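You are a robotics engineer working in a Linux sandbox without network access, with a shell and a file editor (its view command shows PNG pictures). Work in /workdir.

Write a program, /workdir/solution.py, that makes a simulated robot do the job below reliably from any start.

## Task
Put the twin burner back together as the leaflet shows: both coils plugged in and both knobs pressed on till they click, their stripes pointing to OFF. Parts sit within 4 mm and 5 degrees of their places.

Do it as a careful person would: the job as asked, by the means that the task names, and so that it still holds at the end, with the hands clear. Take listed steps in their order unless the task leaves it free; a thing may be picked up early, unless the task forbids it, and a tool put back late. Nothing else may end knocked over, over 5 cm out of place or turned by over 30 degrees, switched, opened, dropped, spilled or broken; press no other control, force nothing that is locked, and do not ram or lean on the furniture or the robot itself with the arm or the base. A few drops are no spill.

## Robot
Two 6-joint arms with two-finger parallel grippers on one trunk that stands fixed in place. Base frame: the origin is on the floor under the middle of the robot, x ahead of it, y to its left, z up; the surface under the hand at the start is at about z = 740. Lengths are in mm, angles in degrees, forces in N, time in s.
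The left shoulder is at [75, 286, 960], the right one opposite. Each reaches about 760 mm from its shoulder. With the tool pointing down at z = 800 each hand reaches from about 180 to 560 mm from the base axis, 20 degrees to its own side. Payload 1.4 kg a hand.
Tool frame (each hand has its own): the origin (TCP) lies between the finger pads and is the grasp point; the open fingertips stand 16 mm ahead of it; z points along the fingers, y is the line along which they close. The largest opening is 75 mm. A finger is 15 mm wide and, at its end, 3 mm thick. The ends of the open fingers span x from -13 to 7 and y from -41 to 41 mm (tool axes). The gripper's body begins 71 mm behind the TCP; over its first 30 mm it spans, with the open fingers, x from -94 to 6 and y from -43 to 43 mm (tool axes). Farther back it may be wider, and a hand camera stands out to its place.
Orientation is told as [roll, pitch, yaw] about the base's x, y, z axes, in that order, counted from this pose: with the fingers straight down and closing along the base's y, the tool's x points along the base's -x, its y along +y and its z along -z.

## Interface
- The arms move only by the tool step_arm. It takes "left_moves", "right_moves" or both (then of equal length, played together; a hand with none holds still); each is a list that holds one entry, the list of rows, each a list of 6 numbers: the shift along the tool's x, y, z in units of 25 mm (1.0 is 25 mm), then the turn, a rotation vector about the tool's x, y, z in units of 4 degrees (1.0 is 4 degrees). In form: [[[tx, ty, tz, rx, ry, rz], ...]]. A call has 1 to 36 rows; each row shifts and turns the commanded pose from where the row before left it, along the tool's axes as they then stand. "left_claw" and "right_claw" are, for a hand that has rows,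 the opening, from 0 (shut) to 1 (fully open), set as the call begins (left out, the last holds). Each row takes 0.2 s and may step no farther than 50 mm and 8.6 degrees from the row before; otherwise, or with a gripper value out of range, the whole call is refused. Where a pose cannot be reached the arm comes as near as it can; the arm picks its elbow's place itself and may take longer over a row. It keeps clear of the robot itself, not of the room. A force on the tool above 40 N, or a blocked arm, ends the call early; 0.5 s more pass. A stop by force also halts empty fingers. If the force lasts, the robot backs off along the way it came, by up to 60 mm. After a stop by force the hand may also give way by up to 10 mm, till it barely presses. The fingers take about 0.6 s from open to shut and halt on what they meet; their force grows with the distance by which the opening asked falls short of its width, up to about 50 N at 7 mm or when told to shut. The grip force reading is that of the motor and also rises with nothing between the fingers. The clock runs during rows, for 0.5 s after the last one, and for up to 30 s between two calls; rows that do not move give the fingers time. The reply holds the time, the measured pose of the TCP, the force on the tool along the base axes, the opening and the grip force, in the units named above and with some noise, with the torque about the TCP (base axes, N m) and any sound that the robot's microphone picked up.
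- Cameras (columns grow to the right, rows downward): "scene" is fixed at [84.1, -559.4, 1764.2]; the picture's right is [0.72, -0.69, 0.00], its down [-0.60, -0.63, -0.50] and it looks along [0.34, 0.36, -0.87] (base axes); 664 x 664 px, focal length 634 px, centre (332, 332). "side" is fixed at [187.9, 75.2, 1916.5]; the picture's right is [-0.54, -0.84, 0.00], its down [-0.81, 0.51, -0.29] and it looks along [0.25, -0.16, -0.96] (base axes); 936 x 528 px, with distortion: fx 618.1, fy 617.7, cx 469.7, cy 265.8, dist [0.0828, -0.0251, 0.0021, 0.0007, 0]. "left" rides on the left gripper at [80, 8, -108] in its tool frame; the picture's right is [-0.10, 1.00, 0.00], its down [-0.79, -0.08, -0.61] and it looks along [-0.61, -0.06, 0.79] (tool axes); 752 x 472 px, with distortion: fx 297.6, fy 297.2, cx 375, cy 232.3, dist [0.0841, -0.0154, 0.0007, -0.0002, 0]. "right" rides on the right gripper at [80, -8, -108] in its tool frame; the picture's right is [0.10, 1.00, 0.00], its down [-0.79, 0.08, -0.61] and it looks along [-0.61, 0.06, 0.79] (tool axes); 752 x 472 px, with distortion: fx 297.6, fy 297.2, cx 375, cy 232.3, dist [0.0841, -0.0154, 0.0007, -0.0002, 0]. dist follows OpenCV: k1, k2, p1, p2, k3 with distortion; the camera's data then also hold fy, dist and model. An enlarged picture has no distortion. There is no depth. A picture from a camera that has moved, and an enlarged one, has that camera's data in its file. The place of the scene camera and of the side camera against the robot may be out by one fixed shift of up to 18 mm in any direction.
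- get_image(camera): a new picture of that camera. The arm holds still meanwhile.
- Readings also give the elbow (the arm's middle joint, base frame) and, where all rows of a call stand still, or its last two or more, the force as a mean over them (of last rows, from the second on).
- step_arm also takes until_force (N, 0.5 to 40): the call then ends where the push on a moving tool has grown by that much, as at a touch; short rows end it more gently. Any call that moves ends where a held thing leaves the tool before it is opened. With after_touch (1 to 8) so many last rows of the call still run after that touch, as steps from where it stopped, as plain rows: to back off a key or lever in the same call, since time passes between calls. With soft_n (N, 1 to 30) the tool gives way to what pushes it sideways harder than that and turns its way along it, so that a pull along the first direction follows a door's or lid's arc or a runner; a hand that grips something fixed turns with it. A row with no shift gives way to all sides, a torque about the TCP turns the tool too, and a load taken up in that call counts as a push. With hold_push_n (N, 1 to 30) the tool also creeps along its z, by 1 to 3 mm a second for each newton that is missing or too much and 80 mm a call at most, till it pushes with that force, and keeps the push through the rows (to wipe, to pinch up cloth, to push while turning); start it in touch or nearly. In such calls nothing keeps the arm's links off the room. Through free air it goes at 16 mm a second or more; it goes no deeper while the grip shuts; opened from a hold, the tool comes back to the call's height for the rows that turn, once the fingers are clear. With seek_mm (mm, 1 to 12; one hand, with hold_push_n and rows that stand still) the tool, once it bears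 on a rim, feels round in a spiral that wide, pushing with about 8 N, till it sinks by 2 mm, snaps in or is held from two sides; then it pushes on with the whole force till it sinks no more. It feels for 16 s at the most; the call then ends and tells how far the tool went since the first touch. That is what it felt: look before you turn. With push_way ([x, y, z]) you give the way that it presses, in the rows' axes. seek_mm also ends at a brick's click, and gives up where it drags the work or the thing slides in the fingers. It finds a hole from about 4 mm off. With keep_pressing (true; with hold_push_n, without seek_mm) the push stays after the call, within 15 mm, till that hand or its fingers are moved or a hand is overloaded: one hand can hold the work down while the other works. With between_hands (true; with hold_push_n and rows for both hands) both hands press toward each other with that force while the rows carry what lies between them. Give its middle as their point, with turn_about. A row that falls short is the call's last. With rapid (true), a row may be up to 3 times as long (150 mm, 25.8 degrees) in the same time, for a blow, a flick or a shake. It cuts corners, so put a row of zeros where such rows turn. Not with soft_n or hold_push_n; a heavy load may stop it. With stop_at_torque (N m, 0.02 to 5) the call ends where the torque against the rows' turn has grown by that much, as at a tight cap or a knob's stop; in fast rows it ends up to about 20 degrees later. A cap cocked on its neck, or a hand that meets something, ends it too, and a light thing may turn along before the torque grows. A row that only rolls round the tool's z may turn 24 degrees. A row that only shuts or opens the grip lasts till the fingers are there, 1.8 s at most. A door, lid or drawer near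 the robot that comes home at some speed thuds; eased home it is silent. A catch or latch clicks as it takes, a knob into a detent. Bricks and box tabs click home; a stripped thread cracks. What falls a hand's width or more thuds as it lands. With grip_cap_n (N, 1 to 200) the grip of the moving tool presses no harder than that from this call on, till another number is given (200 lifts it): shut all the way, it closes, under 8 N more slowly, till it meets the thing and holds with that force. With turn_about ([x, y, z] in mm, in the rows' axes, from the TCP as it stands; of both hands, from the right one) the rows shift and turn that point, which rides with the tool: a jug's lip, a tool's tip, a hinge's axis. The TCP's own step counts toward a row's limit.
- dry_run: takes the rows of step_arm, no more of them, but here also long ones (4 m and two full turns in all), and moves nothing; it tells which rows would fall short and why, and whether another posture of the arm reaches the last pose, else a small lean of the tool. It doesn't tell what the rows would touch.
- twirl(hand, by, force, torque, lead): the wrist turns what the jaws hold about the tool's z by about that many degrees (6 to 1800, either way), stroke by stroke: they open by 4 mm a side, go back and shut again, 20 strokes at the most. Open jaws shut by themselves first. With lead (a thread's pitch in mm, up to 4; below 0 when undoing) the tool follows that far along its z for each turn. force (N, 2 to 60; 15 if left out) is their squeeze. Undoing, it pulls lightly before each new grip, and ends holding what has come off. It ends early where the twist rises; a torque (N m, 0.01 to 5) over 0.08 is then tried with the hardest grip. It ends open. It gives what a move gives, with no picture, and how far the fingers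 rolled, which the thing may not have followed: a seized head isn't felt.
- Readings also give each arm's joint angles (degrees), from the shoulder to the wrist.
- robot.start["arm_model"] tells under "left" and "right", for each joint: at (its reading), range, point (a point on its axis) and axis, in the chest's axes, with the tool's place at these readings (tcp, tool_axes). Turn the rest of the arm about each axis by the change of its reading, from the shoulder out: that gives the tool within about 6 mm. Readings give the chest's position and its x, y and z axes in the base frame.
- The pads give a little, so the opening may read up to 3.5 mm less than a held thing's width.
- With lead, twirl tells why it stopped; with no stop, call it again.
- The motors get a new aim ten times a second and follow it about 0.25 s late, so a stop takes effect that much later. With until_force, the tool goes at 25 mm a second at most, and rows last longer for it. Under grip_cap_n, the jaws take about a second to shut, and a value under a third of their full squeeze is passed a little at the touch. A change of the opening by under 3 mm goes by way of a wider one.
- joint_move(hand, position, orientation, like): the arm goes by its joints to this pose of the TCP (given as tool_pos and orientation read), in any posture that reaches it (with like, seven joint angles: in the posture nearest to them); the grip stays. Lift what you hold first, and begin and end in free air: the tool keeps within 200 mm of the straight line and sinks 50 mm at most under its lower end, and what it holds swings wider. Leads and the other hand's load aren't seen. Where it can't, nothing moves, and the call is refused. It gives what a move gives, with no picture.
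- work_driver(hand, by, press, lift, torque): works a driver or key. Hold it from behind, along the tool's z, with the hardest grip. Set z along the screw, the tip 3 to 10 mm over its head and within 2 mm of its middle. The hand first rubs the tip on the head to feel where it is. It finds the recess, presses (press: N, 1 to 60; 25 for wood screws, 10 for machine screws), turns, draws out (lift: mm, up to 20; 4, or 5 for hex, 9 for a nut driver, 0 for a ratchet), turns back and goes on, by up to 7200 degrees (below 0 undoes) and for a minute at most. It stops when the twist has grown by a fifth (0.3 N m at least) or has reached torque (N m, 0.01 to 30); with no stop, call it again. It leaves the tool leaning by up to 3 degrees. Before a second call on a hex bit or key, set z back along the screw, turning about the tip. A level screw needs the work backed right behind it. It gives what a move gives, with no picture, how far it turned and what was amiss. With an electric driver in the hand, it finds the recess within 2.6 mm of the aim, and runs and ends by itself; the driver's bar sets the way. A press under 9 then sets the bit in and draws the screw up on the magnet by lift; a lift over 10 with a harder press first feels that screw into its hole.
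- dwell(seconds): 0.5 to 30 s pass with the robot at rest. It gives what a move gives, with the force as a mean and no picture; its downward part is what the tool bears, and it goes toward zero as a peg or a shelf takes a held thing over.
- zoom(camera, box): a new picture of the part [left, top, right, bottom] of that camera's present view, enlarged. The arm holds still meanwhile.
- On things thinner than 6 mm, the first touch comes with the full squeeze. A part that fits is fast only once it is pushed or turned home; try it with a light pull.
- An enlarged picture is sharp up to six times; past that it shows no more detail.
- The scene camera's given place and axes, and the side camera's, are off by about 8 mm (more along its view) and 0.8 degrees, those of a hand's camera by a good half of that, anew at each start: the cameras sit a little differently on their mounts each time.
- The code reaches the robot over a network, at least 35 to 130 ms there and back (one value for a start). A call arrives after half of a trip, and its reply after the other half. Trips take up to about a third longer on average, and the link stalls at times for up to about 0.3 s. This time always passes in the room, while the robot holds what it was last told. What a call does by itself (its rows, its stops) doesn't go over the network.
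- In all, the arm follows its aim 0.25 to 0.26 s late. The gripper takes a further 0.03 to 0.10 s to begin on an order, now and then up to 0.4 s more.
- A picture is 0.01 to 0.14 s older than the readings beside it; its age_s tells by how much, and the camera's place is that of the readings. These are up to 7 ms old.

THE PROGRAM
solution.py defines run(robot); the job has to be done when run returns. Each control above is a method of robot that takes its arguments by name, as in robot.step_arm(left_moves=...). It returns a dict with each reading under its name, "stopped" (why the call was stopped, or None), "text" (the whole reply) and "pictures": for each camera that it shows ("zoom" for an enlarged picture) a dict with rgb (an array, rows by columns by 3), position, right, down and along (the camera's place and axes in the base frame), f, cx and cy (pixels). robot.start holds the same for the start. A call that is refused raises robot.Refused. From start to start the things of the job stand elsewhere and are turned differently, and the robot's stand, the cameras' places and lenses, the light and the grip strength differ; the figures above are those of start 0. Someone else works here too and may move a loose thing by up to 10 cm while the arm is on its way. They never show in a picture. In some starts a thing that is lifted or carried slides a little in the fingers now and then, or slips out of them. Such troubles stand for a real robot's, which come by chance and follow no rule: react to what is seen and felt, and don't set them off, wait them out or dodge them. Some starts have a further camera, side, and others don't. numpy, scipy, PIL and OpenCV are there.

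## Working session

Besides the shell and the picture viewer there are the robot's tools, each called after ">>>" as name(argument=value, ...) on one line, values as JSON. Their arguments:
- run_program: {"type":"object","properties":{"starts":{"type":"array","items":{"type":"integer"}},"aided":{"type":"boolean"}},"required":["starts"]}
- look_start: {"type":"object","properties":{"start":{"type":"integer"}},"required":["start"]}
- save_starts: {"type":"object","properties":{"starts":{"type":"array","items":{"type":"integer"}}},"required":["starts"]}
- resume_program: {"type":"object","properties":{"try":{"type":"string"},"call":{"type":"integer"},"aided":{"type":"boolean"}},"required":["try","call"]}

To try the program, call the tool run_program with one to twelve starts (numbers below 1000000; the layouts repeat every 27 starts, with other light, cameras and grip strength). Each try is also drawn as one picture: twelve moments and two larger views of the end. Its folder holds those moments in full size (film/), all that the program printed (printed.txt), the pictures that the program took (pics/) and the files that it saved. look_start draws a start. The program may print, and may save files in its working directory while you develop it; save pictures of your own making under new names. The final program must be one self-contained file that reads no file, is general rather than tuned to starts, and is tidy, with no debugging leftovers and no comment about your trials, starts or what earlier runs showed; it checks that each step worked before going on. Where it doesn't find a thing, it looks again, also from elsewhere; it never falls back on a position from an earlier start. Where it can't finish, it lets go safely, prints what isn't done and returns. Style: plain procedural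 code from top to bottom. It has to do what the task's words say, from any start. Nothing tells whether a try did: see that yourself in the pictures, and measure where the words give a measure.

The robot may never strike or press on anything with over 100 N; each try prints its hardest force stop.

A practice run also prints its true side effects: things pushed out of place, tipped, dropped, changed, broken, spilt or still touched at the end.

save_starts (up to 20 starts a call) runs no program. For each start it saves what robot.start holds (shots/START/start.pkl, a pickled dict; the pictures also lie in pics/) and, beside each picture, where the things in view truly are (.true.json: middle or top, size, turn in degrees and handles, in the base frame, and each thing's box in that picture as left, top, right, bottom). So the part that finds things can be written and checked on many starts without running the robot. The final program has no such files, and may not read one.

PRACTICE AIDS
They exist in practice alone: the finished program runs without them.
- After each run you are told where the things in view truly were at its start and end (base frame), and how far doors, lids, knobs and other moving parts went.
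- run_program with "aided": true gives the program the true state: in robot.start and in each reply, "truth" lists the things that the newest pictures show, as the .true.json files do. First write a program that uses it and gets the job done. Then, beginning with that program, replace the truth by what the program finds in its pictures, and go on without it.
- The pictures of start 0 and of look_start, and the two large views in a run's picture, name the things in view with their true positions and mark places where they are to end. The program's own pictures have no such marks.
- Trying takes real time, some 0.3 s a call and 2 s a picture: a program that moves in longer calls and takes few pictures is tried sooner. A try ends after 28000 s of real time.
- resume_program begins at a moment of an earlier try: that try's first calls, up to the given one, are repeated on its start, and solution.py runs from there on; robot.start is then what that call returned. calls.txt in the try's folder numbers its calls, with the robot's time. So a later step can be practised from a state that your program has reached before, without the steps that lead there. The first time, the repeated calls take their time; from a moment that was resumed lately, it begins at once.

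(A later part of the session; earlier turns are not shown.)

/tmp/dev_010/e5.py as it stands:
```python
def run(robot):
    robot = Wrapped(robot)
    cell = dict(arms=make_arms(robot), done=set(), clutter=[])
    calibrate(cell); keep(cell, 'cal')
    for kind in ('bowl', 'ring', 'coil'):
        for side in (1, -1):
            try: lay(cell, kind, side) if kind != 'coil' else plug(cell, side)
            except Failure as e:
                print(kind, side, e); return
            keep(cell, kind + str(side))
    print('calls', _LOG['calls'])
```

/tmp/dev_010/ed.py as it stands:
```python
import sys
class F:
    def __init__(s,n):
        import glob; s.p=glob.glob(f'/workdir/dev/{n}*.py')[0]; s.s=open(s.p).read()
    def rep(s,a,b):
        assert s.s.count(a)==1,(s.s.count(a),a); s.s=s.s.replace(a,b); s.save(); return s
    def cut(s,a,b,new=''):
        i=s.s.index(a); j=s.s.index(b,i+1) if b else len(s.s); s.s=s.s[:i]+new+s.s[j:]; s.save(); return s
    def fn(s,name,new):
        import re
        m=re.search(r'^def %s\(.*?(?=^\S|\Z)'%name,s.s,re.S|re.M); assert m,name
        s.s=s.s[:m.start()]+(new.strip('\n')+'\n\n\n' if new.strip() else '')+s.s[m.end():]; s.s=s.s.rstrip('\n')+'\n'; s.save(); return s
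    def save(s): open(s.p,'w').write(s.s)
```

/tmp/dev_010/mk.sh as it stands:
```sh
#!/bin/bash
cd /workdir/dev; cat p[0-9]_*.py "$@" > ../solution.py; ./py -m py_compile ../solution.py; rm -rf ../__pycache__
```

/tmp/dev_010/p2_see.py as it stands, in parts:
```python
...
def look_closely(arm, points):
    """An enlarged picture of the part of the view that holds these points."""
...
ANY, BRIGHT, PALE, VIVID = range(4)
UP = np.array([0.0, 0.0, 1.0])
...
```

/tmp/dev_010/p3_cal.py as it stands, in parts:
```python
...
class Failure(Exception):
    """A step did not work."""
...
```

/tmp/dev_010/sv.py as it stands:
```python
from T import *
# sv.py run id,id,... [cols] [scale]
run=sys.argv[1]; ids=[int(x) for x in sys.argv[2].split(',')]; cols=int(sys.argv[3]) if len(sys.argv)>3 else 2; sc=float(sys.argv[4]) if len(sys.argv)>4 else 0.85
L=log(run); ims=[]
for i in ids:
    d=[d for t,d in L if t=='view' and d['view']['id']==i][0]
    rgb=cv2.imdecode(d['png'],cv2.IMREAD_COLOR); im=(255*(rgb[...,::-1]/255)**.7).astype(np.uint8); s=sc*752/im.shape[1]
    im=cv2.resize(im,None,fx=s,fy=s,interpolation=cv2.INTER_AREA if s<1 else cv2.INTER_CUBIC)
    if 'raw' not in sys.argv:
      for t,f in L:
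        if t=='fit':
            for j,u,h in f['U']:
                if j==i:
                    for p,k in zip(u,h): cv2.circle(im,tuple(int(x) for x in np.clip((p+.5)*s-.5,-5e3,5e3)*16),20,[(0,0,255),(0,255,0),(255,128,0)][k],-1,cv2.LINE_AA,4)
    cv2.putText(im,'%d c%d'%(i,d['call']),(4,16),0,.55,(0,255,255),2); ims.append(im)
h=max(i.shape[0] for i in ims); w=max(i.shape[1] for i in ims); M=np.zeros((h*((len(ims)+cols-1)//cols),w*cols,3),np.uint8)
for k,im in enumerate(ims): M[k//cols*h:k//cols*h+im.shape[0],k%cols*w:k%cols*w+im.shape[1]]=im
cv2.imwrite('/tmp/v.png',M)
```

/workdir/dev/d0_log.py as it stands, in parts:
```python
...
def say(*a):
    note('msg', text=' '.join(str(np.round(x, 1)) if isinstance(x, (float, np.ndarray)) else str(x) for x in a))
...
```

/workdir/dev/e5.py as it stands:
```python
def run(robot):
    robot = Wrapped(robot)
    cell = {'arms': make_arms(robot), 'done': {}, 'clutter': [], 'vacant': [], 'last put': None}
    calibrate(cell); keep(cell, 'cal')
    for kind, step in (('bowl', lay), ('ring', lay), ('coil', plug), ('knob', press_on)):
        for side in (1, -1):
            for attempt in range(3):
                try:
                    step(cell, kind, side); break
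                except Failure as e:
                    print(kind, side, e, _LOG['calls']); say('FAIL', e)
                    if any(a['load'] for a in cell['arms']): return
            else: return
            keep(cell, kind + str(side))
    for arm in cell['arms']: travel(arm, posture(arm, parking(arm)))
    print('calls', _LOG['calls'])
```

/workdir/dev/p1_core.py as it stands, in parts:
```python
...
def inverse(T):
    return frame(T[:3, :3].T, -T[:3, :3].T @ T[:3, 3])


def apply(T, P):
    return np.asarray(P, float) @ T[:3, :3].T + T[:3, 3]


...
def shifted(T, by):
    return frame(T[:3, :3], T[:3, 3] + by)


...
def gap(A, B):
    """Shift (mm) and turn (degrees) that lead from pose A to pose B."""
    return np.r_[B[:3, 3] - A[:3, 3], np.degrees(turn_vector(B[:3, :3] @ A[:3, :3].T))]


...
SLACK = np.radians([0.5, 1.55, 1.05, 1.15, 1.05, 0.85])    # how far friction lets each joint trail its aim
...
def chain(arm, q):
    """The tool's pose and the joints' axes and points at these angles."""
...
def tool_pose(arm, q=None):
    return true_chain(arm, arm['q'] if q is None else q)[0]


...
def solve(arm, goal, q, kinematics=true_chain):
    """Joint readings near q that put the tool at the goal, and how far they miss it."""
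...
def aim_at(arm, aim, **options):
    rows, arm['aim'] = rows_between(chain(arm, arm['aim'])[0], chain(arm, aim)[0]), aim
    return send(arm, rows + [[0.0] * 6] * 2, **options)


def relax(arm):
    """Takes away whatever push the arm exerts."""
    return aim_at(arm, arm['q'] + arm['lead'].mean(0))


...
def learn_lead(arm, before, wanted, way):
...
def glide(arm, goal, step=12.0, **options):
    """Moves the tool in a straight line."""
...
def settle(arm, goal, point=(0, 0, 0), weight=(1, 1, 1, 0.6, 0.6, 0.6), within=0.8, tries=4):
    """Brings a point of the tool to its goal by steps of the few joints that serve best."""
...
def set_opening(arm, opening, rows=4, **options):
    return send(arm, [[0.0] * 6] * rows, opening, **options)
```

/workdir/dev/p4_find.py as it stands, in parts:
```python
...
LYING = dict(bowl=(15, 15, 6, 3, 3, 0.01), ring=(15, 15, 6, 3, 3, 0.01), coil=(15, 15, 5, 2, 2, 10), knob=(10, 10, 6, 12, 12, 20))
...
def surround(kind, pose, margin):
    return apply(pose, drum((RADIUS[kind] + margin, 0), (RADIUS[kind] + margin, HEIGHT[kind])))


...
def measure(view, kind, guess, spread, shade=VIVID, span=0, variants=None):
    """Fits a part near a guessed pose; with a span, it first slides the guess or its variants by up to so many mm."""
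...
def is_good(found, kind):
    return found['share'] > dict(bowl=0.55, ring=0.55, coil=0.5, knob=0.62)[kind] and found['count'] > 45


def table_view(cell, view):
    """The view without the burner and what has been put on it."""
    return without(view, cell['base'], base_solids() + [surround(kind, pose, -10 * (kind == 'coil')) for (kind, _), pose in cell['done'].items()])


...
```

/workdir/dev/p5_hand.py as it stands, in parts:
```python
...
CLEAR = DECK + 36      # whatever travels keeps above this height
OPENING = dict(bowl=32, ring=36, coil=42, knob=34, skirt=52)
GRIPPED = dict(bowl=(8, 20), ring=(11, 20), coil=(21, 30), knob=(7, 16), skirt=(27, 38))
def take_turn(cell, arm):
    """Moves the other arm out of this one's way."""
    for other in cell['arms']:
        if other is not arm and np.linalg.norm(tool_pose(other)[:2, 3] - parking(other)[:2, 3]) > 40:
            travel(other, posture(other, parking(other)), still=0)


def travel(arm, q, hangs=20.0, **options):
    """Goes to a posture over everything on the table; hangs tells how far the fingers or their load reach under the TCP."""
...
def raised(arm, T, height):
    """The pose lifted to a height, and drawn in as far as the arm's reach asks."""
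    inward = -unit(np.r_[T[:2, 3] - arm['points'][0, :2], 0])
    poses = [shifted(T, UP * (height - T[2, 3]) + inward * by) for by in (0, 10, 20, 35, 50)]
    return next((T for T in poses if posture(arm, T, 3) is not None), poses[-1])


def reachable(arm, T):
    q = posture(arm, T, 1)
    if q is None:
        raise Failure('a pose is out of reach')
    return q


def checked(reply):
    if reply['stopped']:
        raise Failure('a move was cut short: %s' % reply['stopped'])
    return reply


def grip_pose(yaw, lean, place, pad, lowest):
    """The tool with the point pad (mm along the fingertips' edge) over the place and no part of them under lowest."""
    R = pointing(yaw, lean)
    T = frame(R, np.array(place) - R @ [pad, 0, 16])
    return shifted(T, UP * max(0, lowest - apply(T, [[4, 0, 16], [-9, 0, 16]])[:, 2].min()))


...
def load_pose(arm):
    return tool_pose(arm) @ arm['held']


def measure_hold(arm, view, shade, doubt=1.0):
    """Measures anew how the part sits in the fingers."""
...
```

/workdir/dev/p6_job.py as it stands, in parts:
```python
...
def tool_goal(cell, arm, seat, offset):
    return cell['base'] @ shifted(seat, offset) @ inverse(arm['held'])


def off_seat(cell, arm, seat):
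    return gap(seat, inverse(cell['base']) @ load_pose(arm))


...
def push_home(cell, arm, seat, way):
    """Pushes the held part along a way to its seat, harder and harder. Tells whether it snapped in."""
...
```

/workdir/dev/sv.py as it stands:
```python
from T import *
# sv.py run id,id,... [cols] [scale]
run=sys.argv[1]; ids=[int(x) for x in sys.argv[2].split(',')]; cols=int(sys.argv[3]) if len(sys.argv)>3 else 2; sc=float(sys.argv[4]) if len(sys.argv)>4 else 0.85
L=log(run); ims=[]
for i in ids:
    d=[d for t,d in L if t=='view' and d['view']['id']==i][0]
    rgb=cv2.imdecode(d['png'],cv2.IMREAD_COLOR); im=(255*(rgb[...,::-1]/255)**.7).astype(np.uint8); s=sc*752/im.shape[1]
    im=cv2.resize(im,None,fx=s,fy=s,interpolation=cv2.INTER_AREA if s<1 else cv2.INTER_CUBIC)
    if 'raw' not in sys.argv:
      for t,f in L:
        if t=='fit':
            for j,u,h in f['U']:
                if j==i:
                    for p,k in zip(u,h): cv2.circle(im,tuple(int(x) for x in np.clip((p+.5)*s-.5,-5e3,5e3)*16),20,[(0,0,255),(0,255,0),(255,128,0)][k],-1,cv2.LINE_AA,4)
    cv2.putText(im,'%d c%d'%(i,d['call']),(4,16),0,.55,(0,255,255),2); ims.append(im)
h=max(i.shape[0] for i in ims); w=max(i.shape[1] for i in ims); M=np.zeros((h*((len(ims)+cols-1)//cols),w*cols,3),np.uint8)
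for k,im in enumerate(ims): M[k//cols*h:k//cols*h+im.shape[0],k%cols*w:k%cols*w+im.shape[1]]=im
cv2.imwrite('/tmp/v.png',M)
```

```bash
cd /workdir; dev/py - <<'E'
from ed import F
f=F('p1')
f.rep("""SLACK = np.radians([0.5, 1.55, 1.05, 1.15, 1.05, 0.85])    # how far friction lets each joint trail its aim
STRAIGHT = np.radians(18)                                  # the elbow's reading with the arm stretched out
LEAST_STEP = np.radians(0.3)                               # a joint that breaks loose goes at least so far
""","""SLACK = np.radians([0.4, 0.55, 0.5, 1.05, 0.95, 0.78])     # how far friction lets each unloaded joint trail its aim
STIFFNESS = np.array([80, 80, 80, 11, 11, 11.0])           # N m per radian
STRAIGHT = np.radians(18)                                  # the elbow's reading with the arm stretched out
LEAST_STEP = np.radians(0.3)                               # a joint that breaks loose goes at least so far
WEIGHT = dict(bowl=1.6, ring=1.0, coil=2.9, knob=0.1)
""")
f.rep("lead=np.array([-SLACK, SLACK]),","learnt=np.zeros((2, 6)),")
f.fn('true_chain','''def torques(axes, points, weight, place, borne_by=6):
    lever = (place - points) / 1000
    return weight * (lever[:, 0] * axes[:, 1] - lever[:, 1] * axes[:, 0]) * (np.arange(6) < borne_by)


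def own_torques(T, axes, points):
    """What the arm's own weight puts on each joint."""
    return torques(axes, points, 13, points[2], 2) + torques(axes, points, 10, points[3], 3) + torques(axes, points, 10, apply(T, [-44, 0, -110]))


def true_chain(arm, q):
    """The same as the arm truly stands: each joint is off by a fixed angle and sags under its load."""
    return chain(arm, q + arm['offset'] + arm['sag'] * own_torques(*chain(arm, q)))


def leads(arm, q):
    """How far each joint's aim must lie from it to turn it down (first row) or up, against friction and the load."""
    T, axes, points = chain(arm, q)
    load = torques(axes, points, WEIGHT[arm['load']], apply(T, arm['held'][:3, 3])) if arm['load'] else 0
    friction = SLACK + 0.15 * np.abs(own_torques(T, axes, points) + load) / STIFFNESS
    return np.array([-friction, friction]) - load / STIFFNESS + arm['learnt']
''')
f.rep("return aim_at(arm, arm['q'] + arm['lead'].mean(0))","return aim_at(arm, arm['q'] + leads(arm, arm['q']).mean(0))")
f.rep("q + arm['lead'][way, range(6)]","q + leads(arm, q)[way, range(6)]")
f.fn('learn_lead','''def learn_lead(arm, before, wanted, way):
    trail, lead, learnt = arm['aim'] - arm['q'], leads(arm, arm['q']), arm['learnt']
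    learnt += 0.7 * (trail - np.clip(trail, lead[0] - 2 * LEAST_STEP, lead[1] + 2 * LEAST_STEP))
    for j, surprise in enumerate(trail - leads(arm, arm['q'])[way, range(6)]):
        slow = LEAST_STEP * 0.9 < abs(wanted[j] - before[j]) < np.radians(8)
        if slow and (abs(arm['q'][j] - before[j]) > np.radians(0.1) or (surprise > 0) == way[j]):
            learnt[:, j] += 0.2 * surprise
            learnt[way[j], j] += 0.35 * surprise
    np.clip(learnt, -np.radians(1.2), np.radians(1.2), out=learnt)
''')
f=F('p5')
f.rep("""    now, goal, floor = tool_pose(arm), tool_pose(arm, q), CLEAR + hangs
""","""    now, goal, floor = tool_pose(arm), tool_pose(arm, q), CLEAR + hangs
    arm['learnt'] *= 0.6
""")
f.rep("radius, height = dict(bowl=(71.0, 18.5), ring=(76.5, 3.5))[style]","radius, height = dict(bowl=(71.0, 18.5), ring=(76.5, 1.0))[style]")
f.rep("-2.5, height - lean / 12)))","-2.5, max(1, height - lean / 12))))")
f.rep("grip_pose(yaw, lean, [0, 0, 5.5], -4.5, 2.2)","grip_pose(yaw, lean, [0, 0, 4], -4.5, 1)")
f.rep("grip_pose(0, lean, [0, 0, 10.5], -2.5, 10.5)","grip_pose(0, lean, [0, 0, 10], -2.5, 10)")
f.rep("[0, 0, 2], -2.5 + lean / 9, 2)","[0, 0, 1], -2.5 + lean / 9, 1)")
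f.cut('def pick(','def load_pose(','''def refind(cell, arm, kind, pose, doubt, span=0):
    """Measures anew a loose part near the hand."""
    view, spread = table_view(cell, look_closely(arm, surround(kind, pose, 6 + span))), np.array(LYING[kind]) * doubt
    found = measure(view, kind, pose, spread, span=span)
    if not is_good(found, kind) and not span:
        found = measure(view, kind, pose, 2 * spread, span=10)
    if not is_good(found, kind):
        raise Failure('the %s is not where it was seen' % kind)
    return found['pose']


def pick(cell, arm, kind, pose, grip, style):
    """Closes in on a loose part, looking at it at each stage, and lifts it. Low parts are taken with the fingertips on the ground."""
    take_turn(cell, arm)
    travel(arm, reachable(arm, raised(arm, pose @ grip, (pose @ grip)[2, 3] + 45)), opening=OPENING[style])
    pose = refind(cell, arm, kind, pose, 1, 14)
    checked(glide(arm, shifted(pose @ grip, 14 * UP), step=8))
    pose = refind(cell, arm, kind, pose, 0.3)
    settle(arm, shifted(pose @ grip, 9 * UP), (0, 0, 14), (0.7, 0.7, 0.3, 0.3, 0.3, 0.3), 1.8, 2)
    if kind == 'bowl':
        checked(glide(arm, pose @ grip, step=4))
        settle(arm, pose @ grip, (0, 0, 14), (0.5, 0.5, 1, 0.3, 0.3, 0.3), 1.1, 3)
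    for deeper in () if kind == 'bowl' else (2.5, 4):
        checked(glide(arm, shifted(pose @ grip, -deeper * UP), step=4, free=False))
        if gap(pose @ grip, tool_pose(arm))[2] < 0.5:
            break
    pose = refind(cell, arm, kind, pose, 0.2)
    say('pick off', kind, gap(pose @ grip, tool_pose(arm)), 'q', np.degrees(arm['q']))
    held = inverse(tool_pose(arm)) @ pose
    set_opening(arm, 0, 5)
    if not GRIPPED[style][0] < arm['width'] < GRIPPED[style][1] + 6:
        raise Failure('the fingers missed the %s' % kind)
    arm.update(load=kind, held=held, origin=pose)
    checked(glide(arm, raised(arm, tool_pose(arm), tool_pose(arm)[2, 3] + (35 if kind == 'bowl' else 18)), step=5))
    measure_hold(arm, look_closely(arm, surround(kind, load_pose(arm), 8)), VIVID, 2.5)


''')
f=F('p6')
f.rep("coil=8.2","coil=8.9")
f.fn('push_home','''def push_home(cell, arm, seat, way):
    """Pushes the held part along a way to its seat, harder and harder. Tells whether it snapped in."""
    to_go, extra = [], np.zeros(6)
    for _ in range(16):
        to_go.append(-off_seat(cell, arm, seat)[:3] @ way)
        say('push', off_seat(cell, arm, seat), 'trail', np.degrees(arm['aim'] - arm['q']), np.array(arm['reply'].get(arm['hand'] + '_mean force', 0)))
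        if len(to_go) > 4 and to_go[-5] - to_go[-1] < 1.2 and to_go[-1] > 7:
            break
        q = solve(arm, tool_goal(cell, arm, seat, way * (4 - to_go[-1])), arm['q'])[0]
        lead = leads(arm, q)
        firm = np.clip((q - arm['q']) / np.radians(0.15), -1, 1)
        reply = aim_at(arm, q + lead.mean(0) + firm * (lead[1] - lead[0]) / 2 + extra)
        extra += 0.7 * (q - arm['q'])
        if reply['stopped'] or reply.get('heard'):
            break
    say('pushed', off_seat(cell, arm, seat), reply.get('heard'), reply['stopped'])
    snapped = bool(reply.get('heard'))
    relax(arm)
    return snapped
''')
f.rep("[[-24, 0, 30], [-22, 0, 6]]","[[-20, 0, 32], [-20, 0, 14]]")
f.rep("""((20, 2.0), (17, 0.5), (15, 0.2)):
        goal = tool_goal(cell, arm, seat, [-short, 0, above])
        checked(glide(arm, goal, step=2))
        settle(arm, goal, apply(arm['held'], tip), (0.3, 1, 1, 0.3, 0.8, 0.5), 0.7, 5)
""","""((19, 7.0), (17, 2.5), (15.5, 0.3)):
        goal = tool_goal(cell, arm, seat, [-short, 0, above])
        checked(glide(arm, goal, step=2))
        settle(arm, goal, apply(arm['held'], tip), (0.3, 1, 1 / max(1, above / 2), 0.4, 0.8, 0.5), 0.7 + above / 10, 5)
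""")
f=F('d0'); f.rep("lead=arm['lead'].copy()","lead=leads(arm, arm['q']), learnt=arm['learnt'].copy()")
E
dev/mk.sh d0_log.py e5.py
```

```text
(no output)
```

>>> run_program(starts=[0,4,9], aided=true)

```text
start 0: the program ran to its end; ended at 454 s after 311 calls; force stops 0; side effects: burner knob0 is still touched; picture: runs/013_start0/film.png
truly, at the start (base frame, mm): twin burner base middle [357.0, -40.0, 775.0], turned -90.0 degrees; drip bowl middle [255.0, 327.0, 759.0], turned 157.0 degrees; trim ring middle [550.0, 320.0, 752.0], turned -114.0 degrees; drip bowl middle [266.0, -470.0, 759.0], turned -107.0 degrees; trim ring middle [577.0, -479.0, 750.0], turned 78.0 degrees; heating coil middle [596.0, 87.0, 755.0], turned -90.0 degrees; heat knob middle [556.0, -43.0, 759.0], turned -2.0 degrees; heating coil middle [596.0, -167.0, 755.0], turned -90.0 degrees; heat knob middle [645.0, -40.0, 759.0], turned -55.0 degrees; green cutting board middle [420.0, -405.0, 744.0], turned -89.0 degrees; red cutting board middle [420.0, 313.0, 744.0], turned -90.0 degrees; grater crank middle [506.0, -645.0, 752.0], turned 162.0 degrees; yellow cutting board middle [600.0, -40.0, 744.0], turned -90.0 degrees
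truly, at the end (base frame, mm): twin burner base middle [357.0, -40.0, 775.0], turned -90.0 degrees; drip bowl middle [357.0, 60.0, 789.0], turned 113.0 degrees; trim ring middle [356.0, 59.0, 802.0], turned -158.0 degrees; drip bowl middle [356.0, -139.0, 789.0], turned -48.0 degrees; trim ring middle [356.0, -139.0, 802.0], turned -176.0 degrees; heating coil middle [372.0, 60.0, 814.0], turned -90.0 degrees; heat knob middle [267.0, -9.0, 811.0], turned -90.0 degrees; heating coil middle [372.0, -140.0, 814.0], turned -90.0 degrees; heat knob middle [645.0, -41.0, 759.0], turned -55.0 degrees; red cutting board middle [420.0, 313.0, 744.0], turned -90.0 degrees; yellow cutting board middle [600.0, -41.0, 744.0], turned -90.0 degrees; green cutting board middle [424.0, -405.0, 744.0], turned -89.0 degrees
ring -1 the ring is not where it was seen 112
knob 1 the knob did not click on 311

start 4: the program ran to its end; ended at 555 s after 371 calls; force stops 0; side effects: none; picture: runs/013_start4/film.png
truly, at the start (base frame, mm): twin burner base middle [357.0, 60.0, 775.0], turned -90.0 degrees; drip bowl middle [272.0, 490.0, 759.0], turned 90.0 degrees; trim ring middle [528.0, 485.0, 752.0], turned -13.0 degrees; drip bowl middle [322.0, -316.0, 759.0], turned -95.0 degrees; trim ring middle [536.0, -381.0, 752.0], turned -30.0 degrees; heating coil middle [596.0, 187.0, 755.0], turned -90.0 degrees; heat knob middle [538.0, 58.0, 759.0], turned 145.0 degrees; heating coil middle [596.0, -67.0, 755.0], turned -90.0 degrees; heat knob middle [671.0, -205.0, 751.0], turned -77.0 degrees; green cutting board middle [416.0, -295.0, 744.0], turned -94.0 degrees; red cutting board middle [414.0, 413.0, 744.0], turned -90.0 degrees; yellow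 cutting board middle [600.0, 60.0, 744.0], turned -90.0 degrees
truly, at the end (base frame, mm): twin burner base middle [357.0, 60.0, 775.0], turned -90.0 degrees; drip bowl middle [356.0, 161.0, 789.0], turned 32.0 degrees; trim ring middle [355.0, 162.0, 802.0], turned -87.0 degrees; drip bowl middle [356.0, -41.0, 789.0], turned -84.0 degrees; trim ring middle [356.0, -41.0, 802.0], turned -44.0 degrees; heating coil middle [372.0, 160.0, 814.0], turned -90.0 degrees; heat knob middle [268.0, 91.0, 810.0], turned -90.0 degrees; heating coil middle [372.0, -40.0, 814.0], turned -90.0 degrees; heat knob middle [268.0, 29.0, 810.0], turned -90.0 degrees; red cutting board middle [414.0, 414.0, 744.0], turned -90.0 degrees; green cutting board middle [416.0, -295.0, 744.0], turned -94.0 degrees; grater crank middle [506.0, -545.0, 752.0], turned 162.0 degrees; grater housing middle [620.0, -560.0, 816.0], turned -90.0 degrees
calls 371

start 9: the program ran to its end; ended at 521 s after 346 calls; force stops 0; side effects: none; picture: runs/013_start9/film.png
truly, at the start (base frame, mm): twin burner base middle [357.0, 10.0, 775.0], turned -90.0 degrees; drip bowl middle [300.0, 347.0, 759.0], turned -66.0 degrees; trim ring middle [543.0, 369.0, 752.0], turned -56.0 degrees; drip bowl middle [302.0, -396.0, 759.0], turned 68.0 degrees; trim ring middle [519.0, -429.0, 752.0], turned -175.0 degrees; heating coil middle [596.0, 137.0, 755.0], turned -90.0 degrees; heat knob middle [603.0, 22.0, 759.0], turned -153.0 degrees; heating coil middle [596.0, -117.0, 755.0], turned -90.0 degrees; heat knob middle [688.0, 7.0, 759.0], turned -93.0 degrees; red cutting board middle [427.0, 356.0, 744.0], turned -91.0 degrees; green cutting board middle [412.0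, -351.0, 744.0], turned -97.0 degrees; yellow cutting board middle [600.0, 10.0, 744.0], turned -90.0 degrees
truly, at the end (base frame, mm): twin burner base middle [356.0, 10.0, 775.0], turned -90.0 degrees; drip bowl middle [354.0, 111.0, 789.0], turned -98.0 degrees; trim ring middle [354.0, 112.0, 802.0], turned -44.0 degrees; drip bowl middle [356.0, -90.0, 789.0], turned 112.0 degrees; trim ring middle [356.0, -91.0, 802.0], turned -163.0 degrees; heating coil middle [370.0, 111.0, 814.0], turned -90.0 degrees; heat knob middle [267.0, 41.0, 810.0], turned -90.0 degrees; heating coil middle [371.0, -89.0, 814.0], turned -90.0 degrees; heat knob middle [688.0, 7.0, 759.0], turned -93.0 degrees; yellow cutting board middle [600.0, 10.0, 744.0], turned -90.0 degrees; twin burner leaflet middle [839.0, -37.0, 873.0], turned -93.0 degrees; red cutting board middle [427.0, 356.0, 744.0], turned -91.0 degrees; green cutting board middle [412.0, -351.0, 744.0], turned -97.0 degrees
knob -1 the knob is not where it was seen 317
knob -1 the knob is not where it was seen 332
knob -1 the knob is not where it was seen 346
```

```bash
cd /workdir; dev/py dev/tl.py 013_start0 285 311 | grep "MSG" | grep -v hold| cut -c1-170; echo; dev/py dev/tl.py 013_start4 235 371 | grep "MSG" | grep -v hold| cut -c1-170; echo;  dev/py dev/tl.py 013_start9 305 318 | cut -c1-170; dev/py dev/tl.py 013_start0 105 113 | cut -c1-170
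```

```text
287 MSG off [-0.1 -0.9 16.2  0.1 -0.3 -0.6]
292 MSG push [ 0.7  0.4 15.9  0.4 -0.5 -0.1] trail [ 0.4 -1.6  0.4 -0.5  1.   0.5] [ 4.8  5.5 -1.4]
293 MSG push [-0.2 -1.  11.7  0.   0.1 -0.2] trail [ 0.1  1.4 -1.5  0.4 -0.6 -0.6] [-4.7 -5.2  0.1]
294 MSG push [ 0.1  0.1  7.2 -0.2  0.   0. ] trail [ 0.4  1.2  0.6 -0.9  0.8 -0.2] [-0.8 -2.1  3. ]
295 MSG push [ 0.9  0.2  5.8  0.   0.  -0.2] trail [ 0.1  1.4  1.  -1.4 -0.4 -0.2] [ 0.1 -0.2  3.7]
296 MSG push [ 0.4  0.5  3.5  0.  -0.3  0. ] trail [ 0.4  1.6  1.  -1.4  0.1 -0.4] [0.6 0.1 5.2]
297 MSG push [ 1.2  0.1  3.1  0.2 -0.1 -0.1] trail [ 0.   2.   1.2 -1.7 -0.8 -0.3] [0.4 0.4 7.4]
298 MSG push [ 0.3  0.6  2.9  0.  -0.2  0. ] trail [ 0.5  2.3  1.5 -2.2  0.4  0. ] [ 0.5 -0.9  8.7]
299 MSG push [ 0.4  0.6  2.8  0.1 -0.1  0. ] trail [-0.   2.6  1.7 -2.7 -0.8 -0.2] [ 1.2  1.4 10.9]
300 MSG push [ 0.6  0.5  2.6  0.1 -0.2  0. ] trail [ 0.2  2.9  1.9 -3.   0.1  0.1] [ 1.8  1.5 13.1]
301 MSG push [ 0.1  0.8  2.4  0.1 -0.2  0. ] trail [ 0.1  3.3  2.1 -3.3 -0.5  0.1] [ 0.4 -0.8 14.3]
302 MSG push [ 1.   0.4  2.1  0.4  0.1 -0.1] trail [ 0.2  3.6  2.2 -3.6 -0.1 -0.2] [ 0.9  0.6 15.9]
303 MSG push [0.4 0.8 2.  0.2 0.  0. ] trail [ 0.8  3.9  2.5 -4.1  1.3  0.6] [ 2.4  0.1 17.9]
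304 MSG push [0.5 0.8 1.8 0.3 0.  0.1] trail [ 0.6  4.2  2.7 -4.3  1.4  0.7] [ 2.2  0.5 18.8]
305 MSG push [0.4 0.8 1.6 0.2 0.  0. ] trail [ 0.8  4.5  3.  -4.8  1.5  0.9] [ 1.3 -2.2 20.2]
306 MSG push [0.4 0.7 1.4 0.2 0.  0. ] trail [ 0.7  4.8  3.2 -5.1  1.7  0.8] [ 1.8 -0.5 21.8]
307 MSG push [ 0.4  0.8  1.3  0.2 -0.1  0.1] trail [ 0.8  5.1  3.4 -5.5  1.7  0.9] [ 3.3 -0.4 23.6]
308 MSG pushed [ 0.5  0.7  1.   0.3 -0.1  0.1] None None
311 MSG FAIL the knob did not click on

246 MSG pick off knob [ 1.3 -0.5  1.5 -0.6 -0.6  0.3] q [27.  66.  51.  46.  91.4  2.5]
269 MSG pick off knob [ 0.   0.9  1.6 -0.5 -0.2 -0.3] q [-36.2  36.3 106.9  37.7  90.9  -1.8]
279 MSG off [-0.5  1.3 48.4  0.3 -0.1  0.3]
282 MSG off [-0.2  1.3 44.8  0.4  0.1 -0.1]
286 MSG off [-0.7  0.8 14.6  0.2 -0.1  0.6]
289 MSG push [-0.   0.1 15.8 -0.4 -0.4 -0.6] trail [ 0.3  1.3  0.5 -1.5 -0.7 -0.4] [-1.3  1.   2.7]
290 MSG push [ 1.4  1.2 12.1 -0.1 -0.2  0.1] trail [ 0.2  1.4 -0.9 -1.3 -0.1  1.1] [-4.6  3.5  1.2]
291 MSG push [ 0.  -1.2  8.4 -0.2 -0.1  0.3] trail [ 0.5  1.5  0.7 -1.2 -0.6  0.6] [0.  0.6 3.7]
292 MSG push [ 1.6  0.   4.  -0.2 -0.2 -0.1] trail [ 0.   1.4  0.7 -0.9  0.1 -0.4] [-0.2 -0.7  3.7]
293 MSG pushed [ 0.2 -1.7  2.8 -0.3 -0.1 -0.2] snap None
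297 MSG inspect knob 0.9 [ 0.2 -0.3  0.2  0.1  0.4 -0.2]
321 MSG pick off knob [-0.1 -0.8  1.7 -0.  -0.2 -0.4] q [10.3 68.3 56.5 16.7 93.9 -3.6]
344 MSG pick off knob [ 1.1 -0.5  1.5  0.2 -0.5 -0.1] q [-8.7 62.3 57.8 62.8 92.8 -4.8]
355 MSG off [ 2.3  0.9 49.4  0.4  1.   0.4]
358 MSG off [-0.5 -0.  46.3 -0.1  0.3  0.2]
361 MSG off [-0.3 -0.  15.7 -0.2  0.2  0.1]
361 MSG push [-0.3 -0.  15.7 -0.2  0.2  0.1] trail [ 0.3  1.3  1.  -1.3  0.8  1. ] [ 0.1 -0.4  3.5]
362 MSG push [ 0.6  1.  13.   0.2 -0.1 -0.2] trail [ 0.   0.   1.1 -1.4  0.4  0.6] [2.4 3.4 1.5]
363 MSG push [ 0.2  0.8 10.   0.2 -0.1  0.1] trail [ 0.   1.6  1.1 -1.2  0.4 -0.7] [0.5 0.8 3.9]
364 MSG push [ 1.   0.3  6.1  0.2 -0.1 -0.2] trail [ 0.   1.6  0.9 -1.   0.3  0.6] [0.5 0.1 3.3]
365 MSG pushed [ 0.6  0.8  4.1  0.1 -0.2  0. ] snap None
369 MSG inspect knob 0.9 [-0.2  0.3  0.1 -0.3  0.4 -0.6]

305     {'right_claw': 0.0} w 0.0 F [-12.74, -8.48, -4.36]  []
305 444 play swing r [498.6 -58.9 939.4] err [ 0.1  4.5  0.   0.2 -0.4  0.2]
306   view 104 r f298
307 448 play swing r [ 289.2 -400.4  959.6] err [-0.7 -0.4 -0.4  0.1  0.2 -0.3]
308     {'left_claw': 0.0} w 0.0 F [-3.01, 2.21, 0.77]  []
308 453 play swing l [502.1  55.4 957.1] err [ 0.7 -2.1  8.1 -0.8 -1.4 -0.1]
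309   view 105 l f298
310 457 play swing l [287.5 400.9 960. ] err [-2.5  0.9  0.  -0.3  0.5  0.1]
311     {'right_claw': 0.0} w 0.0 F [-15.61, -0.52, -5.87]  []
311 460 play swing r [ 488.3 -316.8  958.9] err [-1.6  2.7 -2.8 -0.2  0.7  0.3]
312   view 106 r f298
313   view 107 r f1530
313     fit <genexpr> 0.16 15 [ 501.1 -593.   758.3] yaw 67.6 tilt 6.5 d [ 0.4  0.8  0.   5.5  3.5 -7.2]
313     fit <genexpr> 0.27 26 [ 502.  -594.7  756.2] yaw 88.6 tilt 2.8 d [ 1.2 -1.  -2.2  2.1 -1.9 -1.4]
313     fit <genexpr> 0.24 24 [ 501.1 -591.9  759. ] yaw 103.8 tilt 9.2 d [ 0.2  1.8  0.6  7.3  5.6 -0.9]
314   view 108 r f1503
314     fit <genexpr> 0.91 85 [688.5 -27.1 746.1] yaw -5.7 tilt 1.2 d [ 3.6  3.8 -4.  -1.1  0.3 -5.7]
314     fit <genexpr> 0.91 85 [688.6 -27.  746. ] yaw -5.8 tilt 1.1 d [ 3.7  2.7 -4.  -1.   0.4  9.2]
314     fit <genexpr> 0.68 63 [688.5 -27.  746. ] yaw 174.2 tilt 1.1 d [ 3.7  3.8 -4.1 -1.   0.3 -5.8]
315     {'right_claw': 0.6933333333333334} w 51.8 F [-7.4, -2.9, 1.1]  []
315 465 play swing r [662.5 -34.3 831.5] err [ -7.7   0.5 -22.   -1.2   2.3   0.2]
316     {'right_claw': 0.6933333333333334} w 51.8 F [-16.04, -7.13, 1.12]  []
316 467 play glide r [681.3 -31.2 799.1] err [ 1.9 -0.4 -6.7  0.  -0.3  0.1]
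317   view 109 r f1474
317     fit <genexpr> 0.67 33 [692.6 -25.2 747.1] yaw -6.4 tilt 1.1 d [ 3.8  2.2 -0.7  1.3  0.7 -0.7]
317 MSG FAIL the knob is not where it was seen
318 468 play glide r [676.7 -33.8 863.6] err [ 4.6  1.3 10.2  0.5 -1.2 -0. ]
105     {'right_claw': 0.0} w 0.1 F [-12.18, 1.79, -4.75]  []
105 178 play swing r [ 462.9 -381.3  968.1] err [-1.1  1.3 -0.8  0.3  0.6 -0.1]
106   view 41 r f298
107   view 42 r f903
107     fit <genexpr> 0.61 87 [ 567.8 -477.4  751.7] yaw 0.0 tilt 2.5 d [-2.1  1.3  3.7  1.7  1.8 -0. ]
107     fit <genexpr> 0.65 93 [ 567.5 -477.9  751.9] yaw 0.0 tilt 2.9 d [-6.9  6.1 12.1  2.5  1.5 -0. ]
107     fit <genexpr> 0.70 100 [ 566.8 -477.2  752.8] yaw 0.0 tilt 3.0 d [ 3.2 -2.7 -1.7  2.2  2.   0. ]
108     {'right_claw': 0.48} w 36.0 F [-11.6, 7.1, -1.0]  []
108 182 play swing r [ 490.6 -476.2  851.7] err [-0.3 -0.9 -1.8  0.1  0.   0.5]
109     {'right_claw': 0.48} w 36.0 F [0.34, -0.75, 2.8]  []
109 184 play glide r [ 492.3 -474.   814.7] err [ 1.4  1.4 -2.9  0.2 -0.   0.2]
110   view 43 r f472
110     fit <genexpr> 0.55 69 [ 570.  -477.   749.1] yaw 0.0 tilt 2.8 d [ 4.  -0.4 -3.3 -0.7  0.4  0. ]
111 186 play glide r [ 494.1 -474.   782.5] err [-0.2  0.9 -0.9  0.3 -0.2  0. ]
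112   view 44 r f442
112     fit <genexpr> 0.51 58 [ 570.  -478.1  748.3] yaw 0.0 tilt 2.8 d [-0.  -1.1 -0.8 -0.2  0.1  0. ]
112     fit <genexpr> 0.54 62 [ 570.  -478.1  748.1] yaw -0.0 tilt 2.8 d [ 0.4 -0.8 -1.2 -0.2  0.   0. ]
112 MSG FAIL the ring is not where it was seen
113 189 play glide r [ 496.8 -475.5  852.5] err [ 2.7 -1.4 -1.  -0.6 -0.3 -0.1]
```

View /workdir/runs/013_start4/film.png

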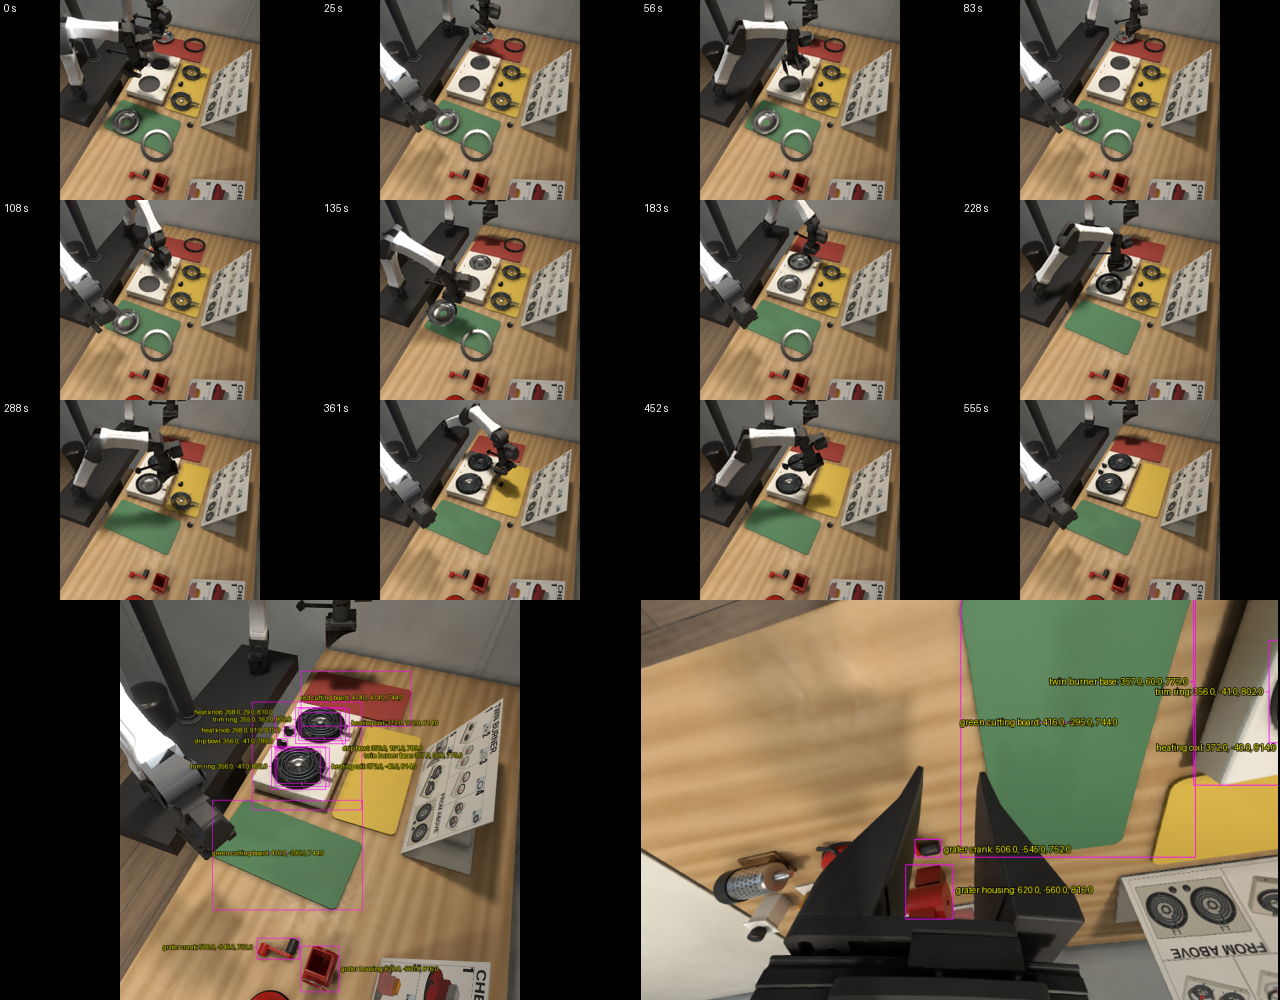

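```bash
cd /workdir; for s in 0 4 9; do dev/py dev/tl.py 013_start$s | grep "heard" | cut -c1-110; done; dev/py dev/tl.py 013_start0 276 311 | grep -v "push\|genexpr" | cut -c1-170; dev/py dev/sv.py 013_start0 43,44,101,103 2 0.8; cp /tmp/v.png /tmp/v1.png; dev/py dev/sv.py 013_start9 104,105,108,109 2 0.8
```

```text
179     {} w 25.3 F [-7.08, 1.53, 1.24]  ['heard: snap']
223     {} w 25.3 F [-5.46, 0.24, 5.4]  ['heard: snap']
181     {} w 25.2 F [-11.51, 2.45, 3.09]  ['heard: snap']
222     {} w 25.1 F [-9.54, -6.18, 2.07]  ['heard: snap']
293     {} w 11.1 F [1.69, 0.06, 5.86]  ['heard: snap']
365     {} w 10.9 F [0.79, -1.15, 4.94]  ['heard: snap']
178     {} w 25.2 F [-11.18, 4.03, 2.1]  ['heard: snap']
223     {} w 25.3 F [-10.32, -6.83, 0.78]  ['heard: snap']
299     {} w 10.9 F [0.84, 0.17, 8.17]  ['heard: snap']
276   view 99 r f298
276 MSG hold knob 0.7 [-0.2  0.2  0.4 -0.4 -0.3  0.2] w 10.9
276     fit track_base 0.84 128 [349.7 -38.4 797.7] yaw 0.3 tilt 0.5 d [-2.9  1.  -1.1  0.4  0.4  0.2]
277 419 play glide r [257.7 -10.4 875.2] err [-0.3 -2.9 -1.3 -0.5  0.   0.3]
278 420 play settle r [258.3  -7.1 878.4] err [ 0.3  0.5  1.4  0.2 -0.2 -0. ]
279   view 100 r f298
280   view 101 r f864
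280 MSG hold knob 0.7 [0. 0. 0. 0. 0. 0.] w 10.9
280     fit line_up 0.60 83 [261.8  -7.4 849.2] yaw 0.3 tilt 0.6 d [ 0.2 -0.3 -0.1 -0.4 -0.1  0.1]
280     fit track_base 0.77 122 [351.3 -37.5 799.3] yaw 0.3 tilt 0.8 d [ 1.6  0.9  1.6  0.4 -0.   0.1]
280 MSG off [-0.9 -0.1 48.1 -0.1 -0.3 -0. ]
281 422 play glide r [259.9  -8.  876.1] err [ 0.5 -0.9 -0.2  0.3  0.1 -0.3]
282   view 102 r f298
283   view 103 r f869
283 MSG hold knob 0.7 [-1.2  0.3 -1.7 -0.4  7.3 -0.7] w 10.9
283     fit line_up 0.66 91 [264.7  -8.  848.4] yaw 0.8 tilt 7.7 d [ 0.3 -0.2 -0.2  0.2 -0.2 -0.2]
283     fit track_base 0.74 115 [352.  -39.1 797.9] yaw 0.1 tilt 0.6 d [ 0.7 -1.6 -1.4 -0.2  0.  -0.2]
283 MSG off [ 1.2  0.4 48.8  1.2  7.2  0.5]
284 426 play glide r [254.7  -8.2 841.7] err [-0.4 -0.8 -0.8 -0.2  0.  -0.2]
285 427 play settle r [255.2  -7.5 843.6] err [ 0.1 -0.   0.2  0.1 -0.1  0.2]
286   view 104 r f298
287   view 105 r f960
287 MSG hold knob 0.7 [ 0.2  0.2  0.  -0.1 -0.  -0.1] w 10.9
287     fit line_up 0.67 93 [263.2  -8.2 816.8] yaw -0.2 tilt 0.9 d [-0.2 -0.3  0.1  0.1 -0.2 -0.2]
287     fit track_base 0.59 63 [352.  -38.  799.1] yaw 0.3 tilt 0.8 d [ 0.   1.1  1.3  0.2 -0.2  0.2]
287 MSG off [-0.1 -0.9 16.2  0.1 -0.3 -0.6]
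288 428 play settle r [254.4  -8.  840.3] err [-1.1 -1.1 -1.6 -0.4  0.3 -0. ]
289 430 play settle r [255.7  -6.5 843.2] err [ 0.7  0.4 -0.4  0.1 -0.1 -0.2]
290 431 play settle r [254.9  -6.2 843.3] err [-0.1  0.4 -0.   0.2 -0.   0.1]
291 432 play settle r [254.8  -6.7 843.5] err [-0.1  0.1  0.2 -0.   0.  -0.1]
292 433 play settle r [255.8  -6.4 843.3] err [ 0.3  0.5 -0.1  0.1 -0.1 -0.3]
310   view 106 r f298
311   view 107 r f871
311 MSG hold knob 0.9 [ 1.4  0.3  1.5  0.4 -6.6  0.4] w 10.9
311     fit line_up 0.86 121 [262.9  -6.9 803.1] yaw -0.2 tilt 6.5 d [ 0.1 -0.6  0.2 -0.3 -0.  -0. ]
311     fit track_base 0.69 49 [352.1 -38.2 799.1] yaw 0.3 tilt 0.7 d [ 0.1 -0.2 -0.1 -0.   0.  -0. ]
311 MSG FAIL the knob did not click on
```

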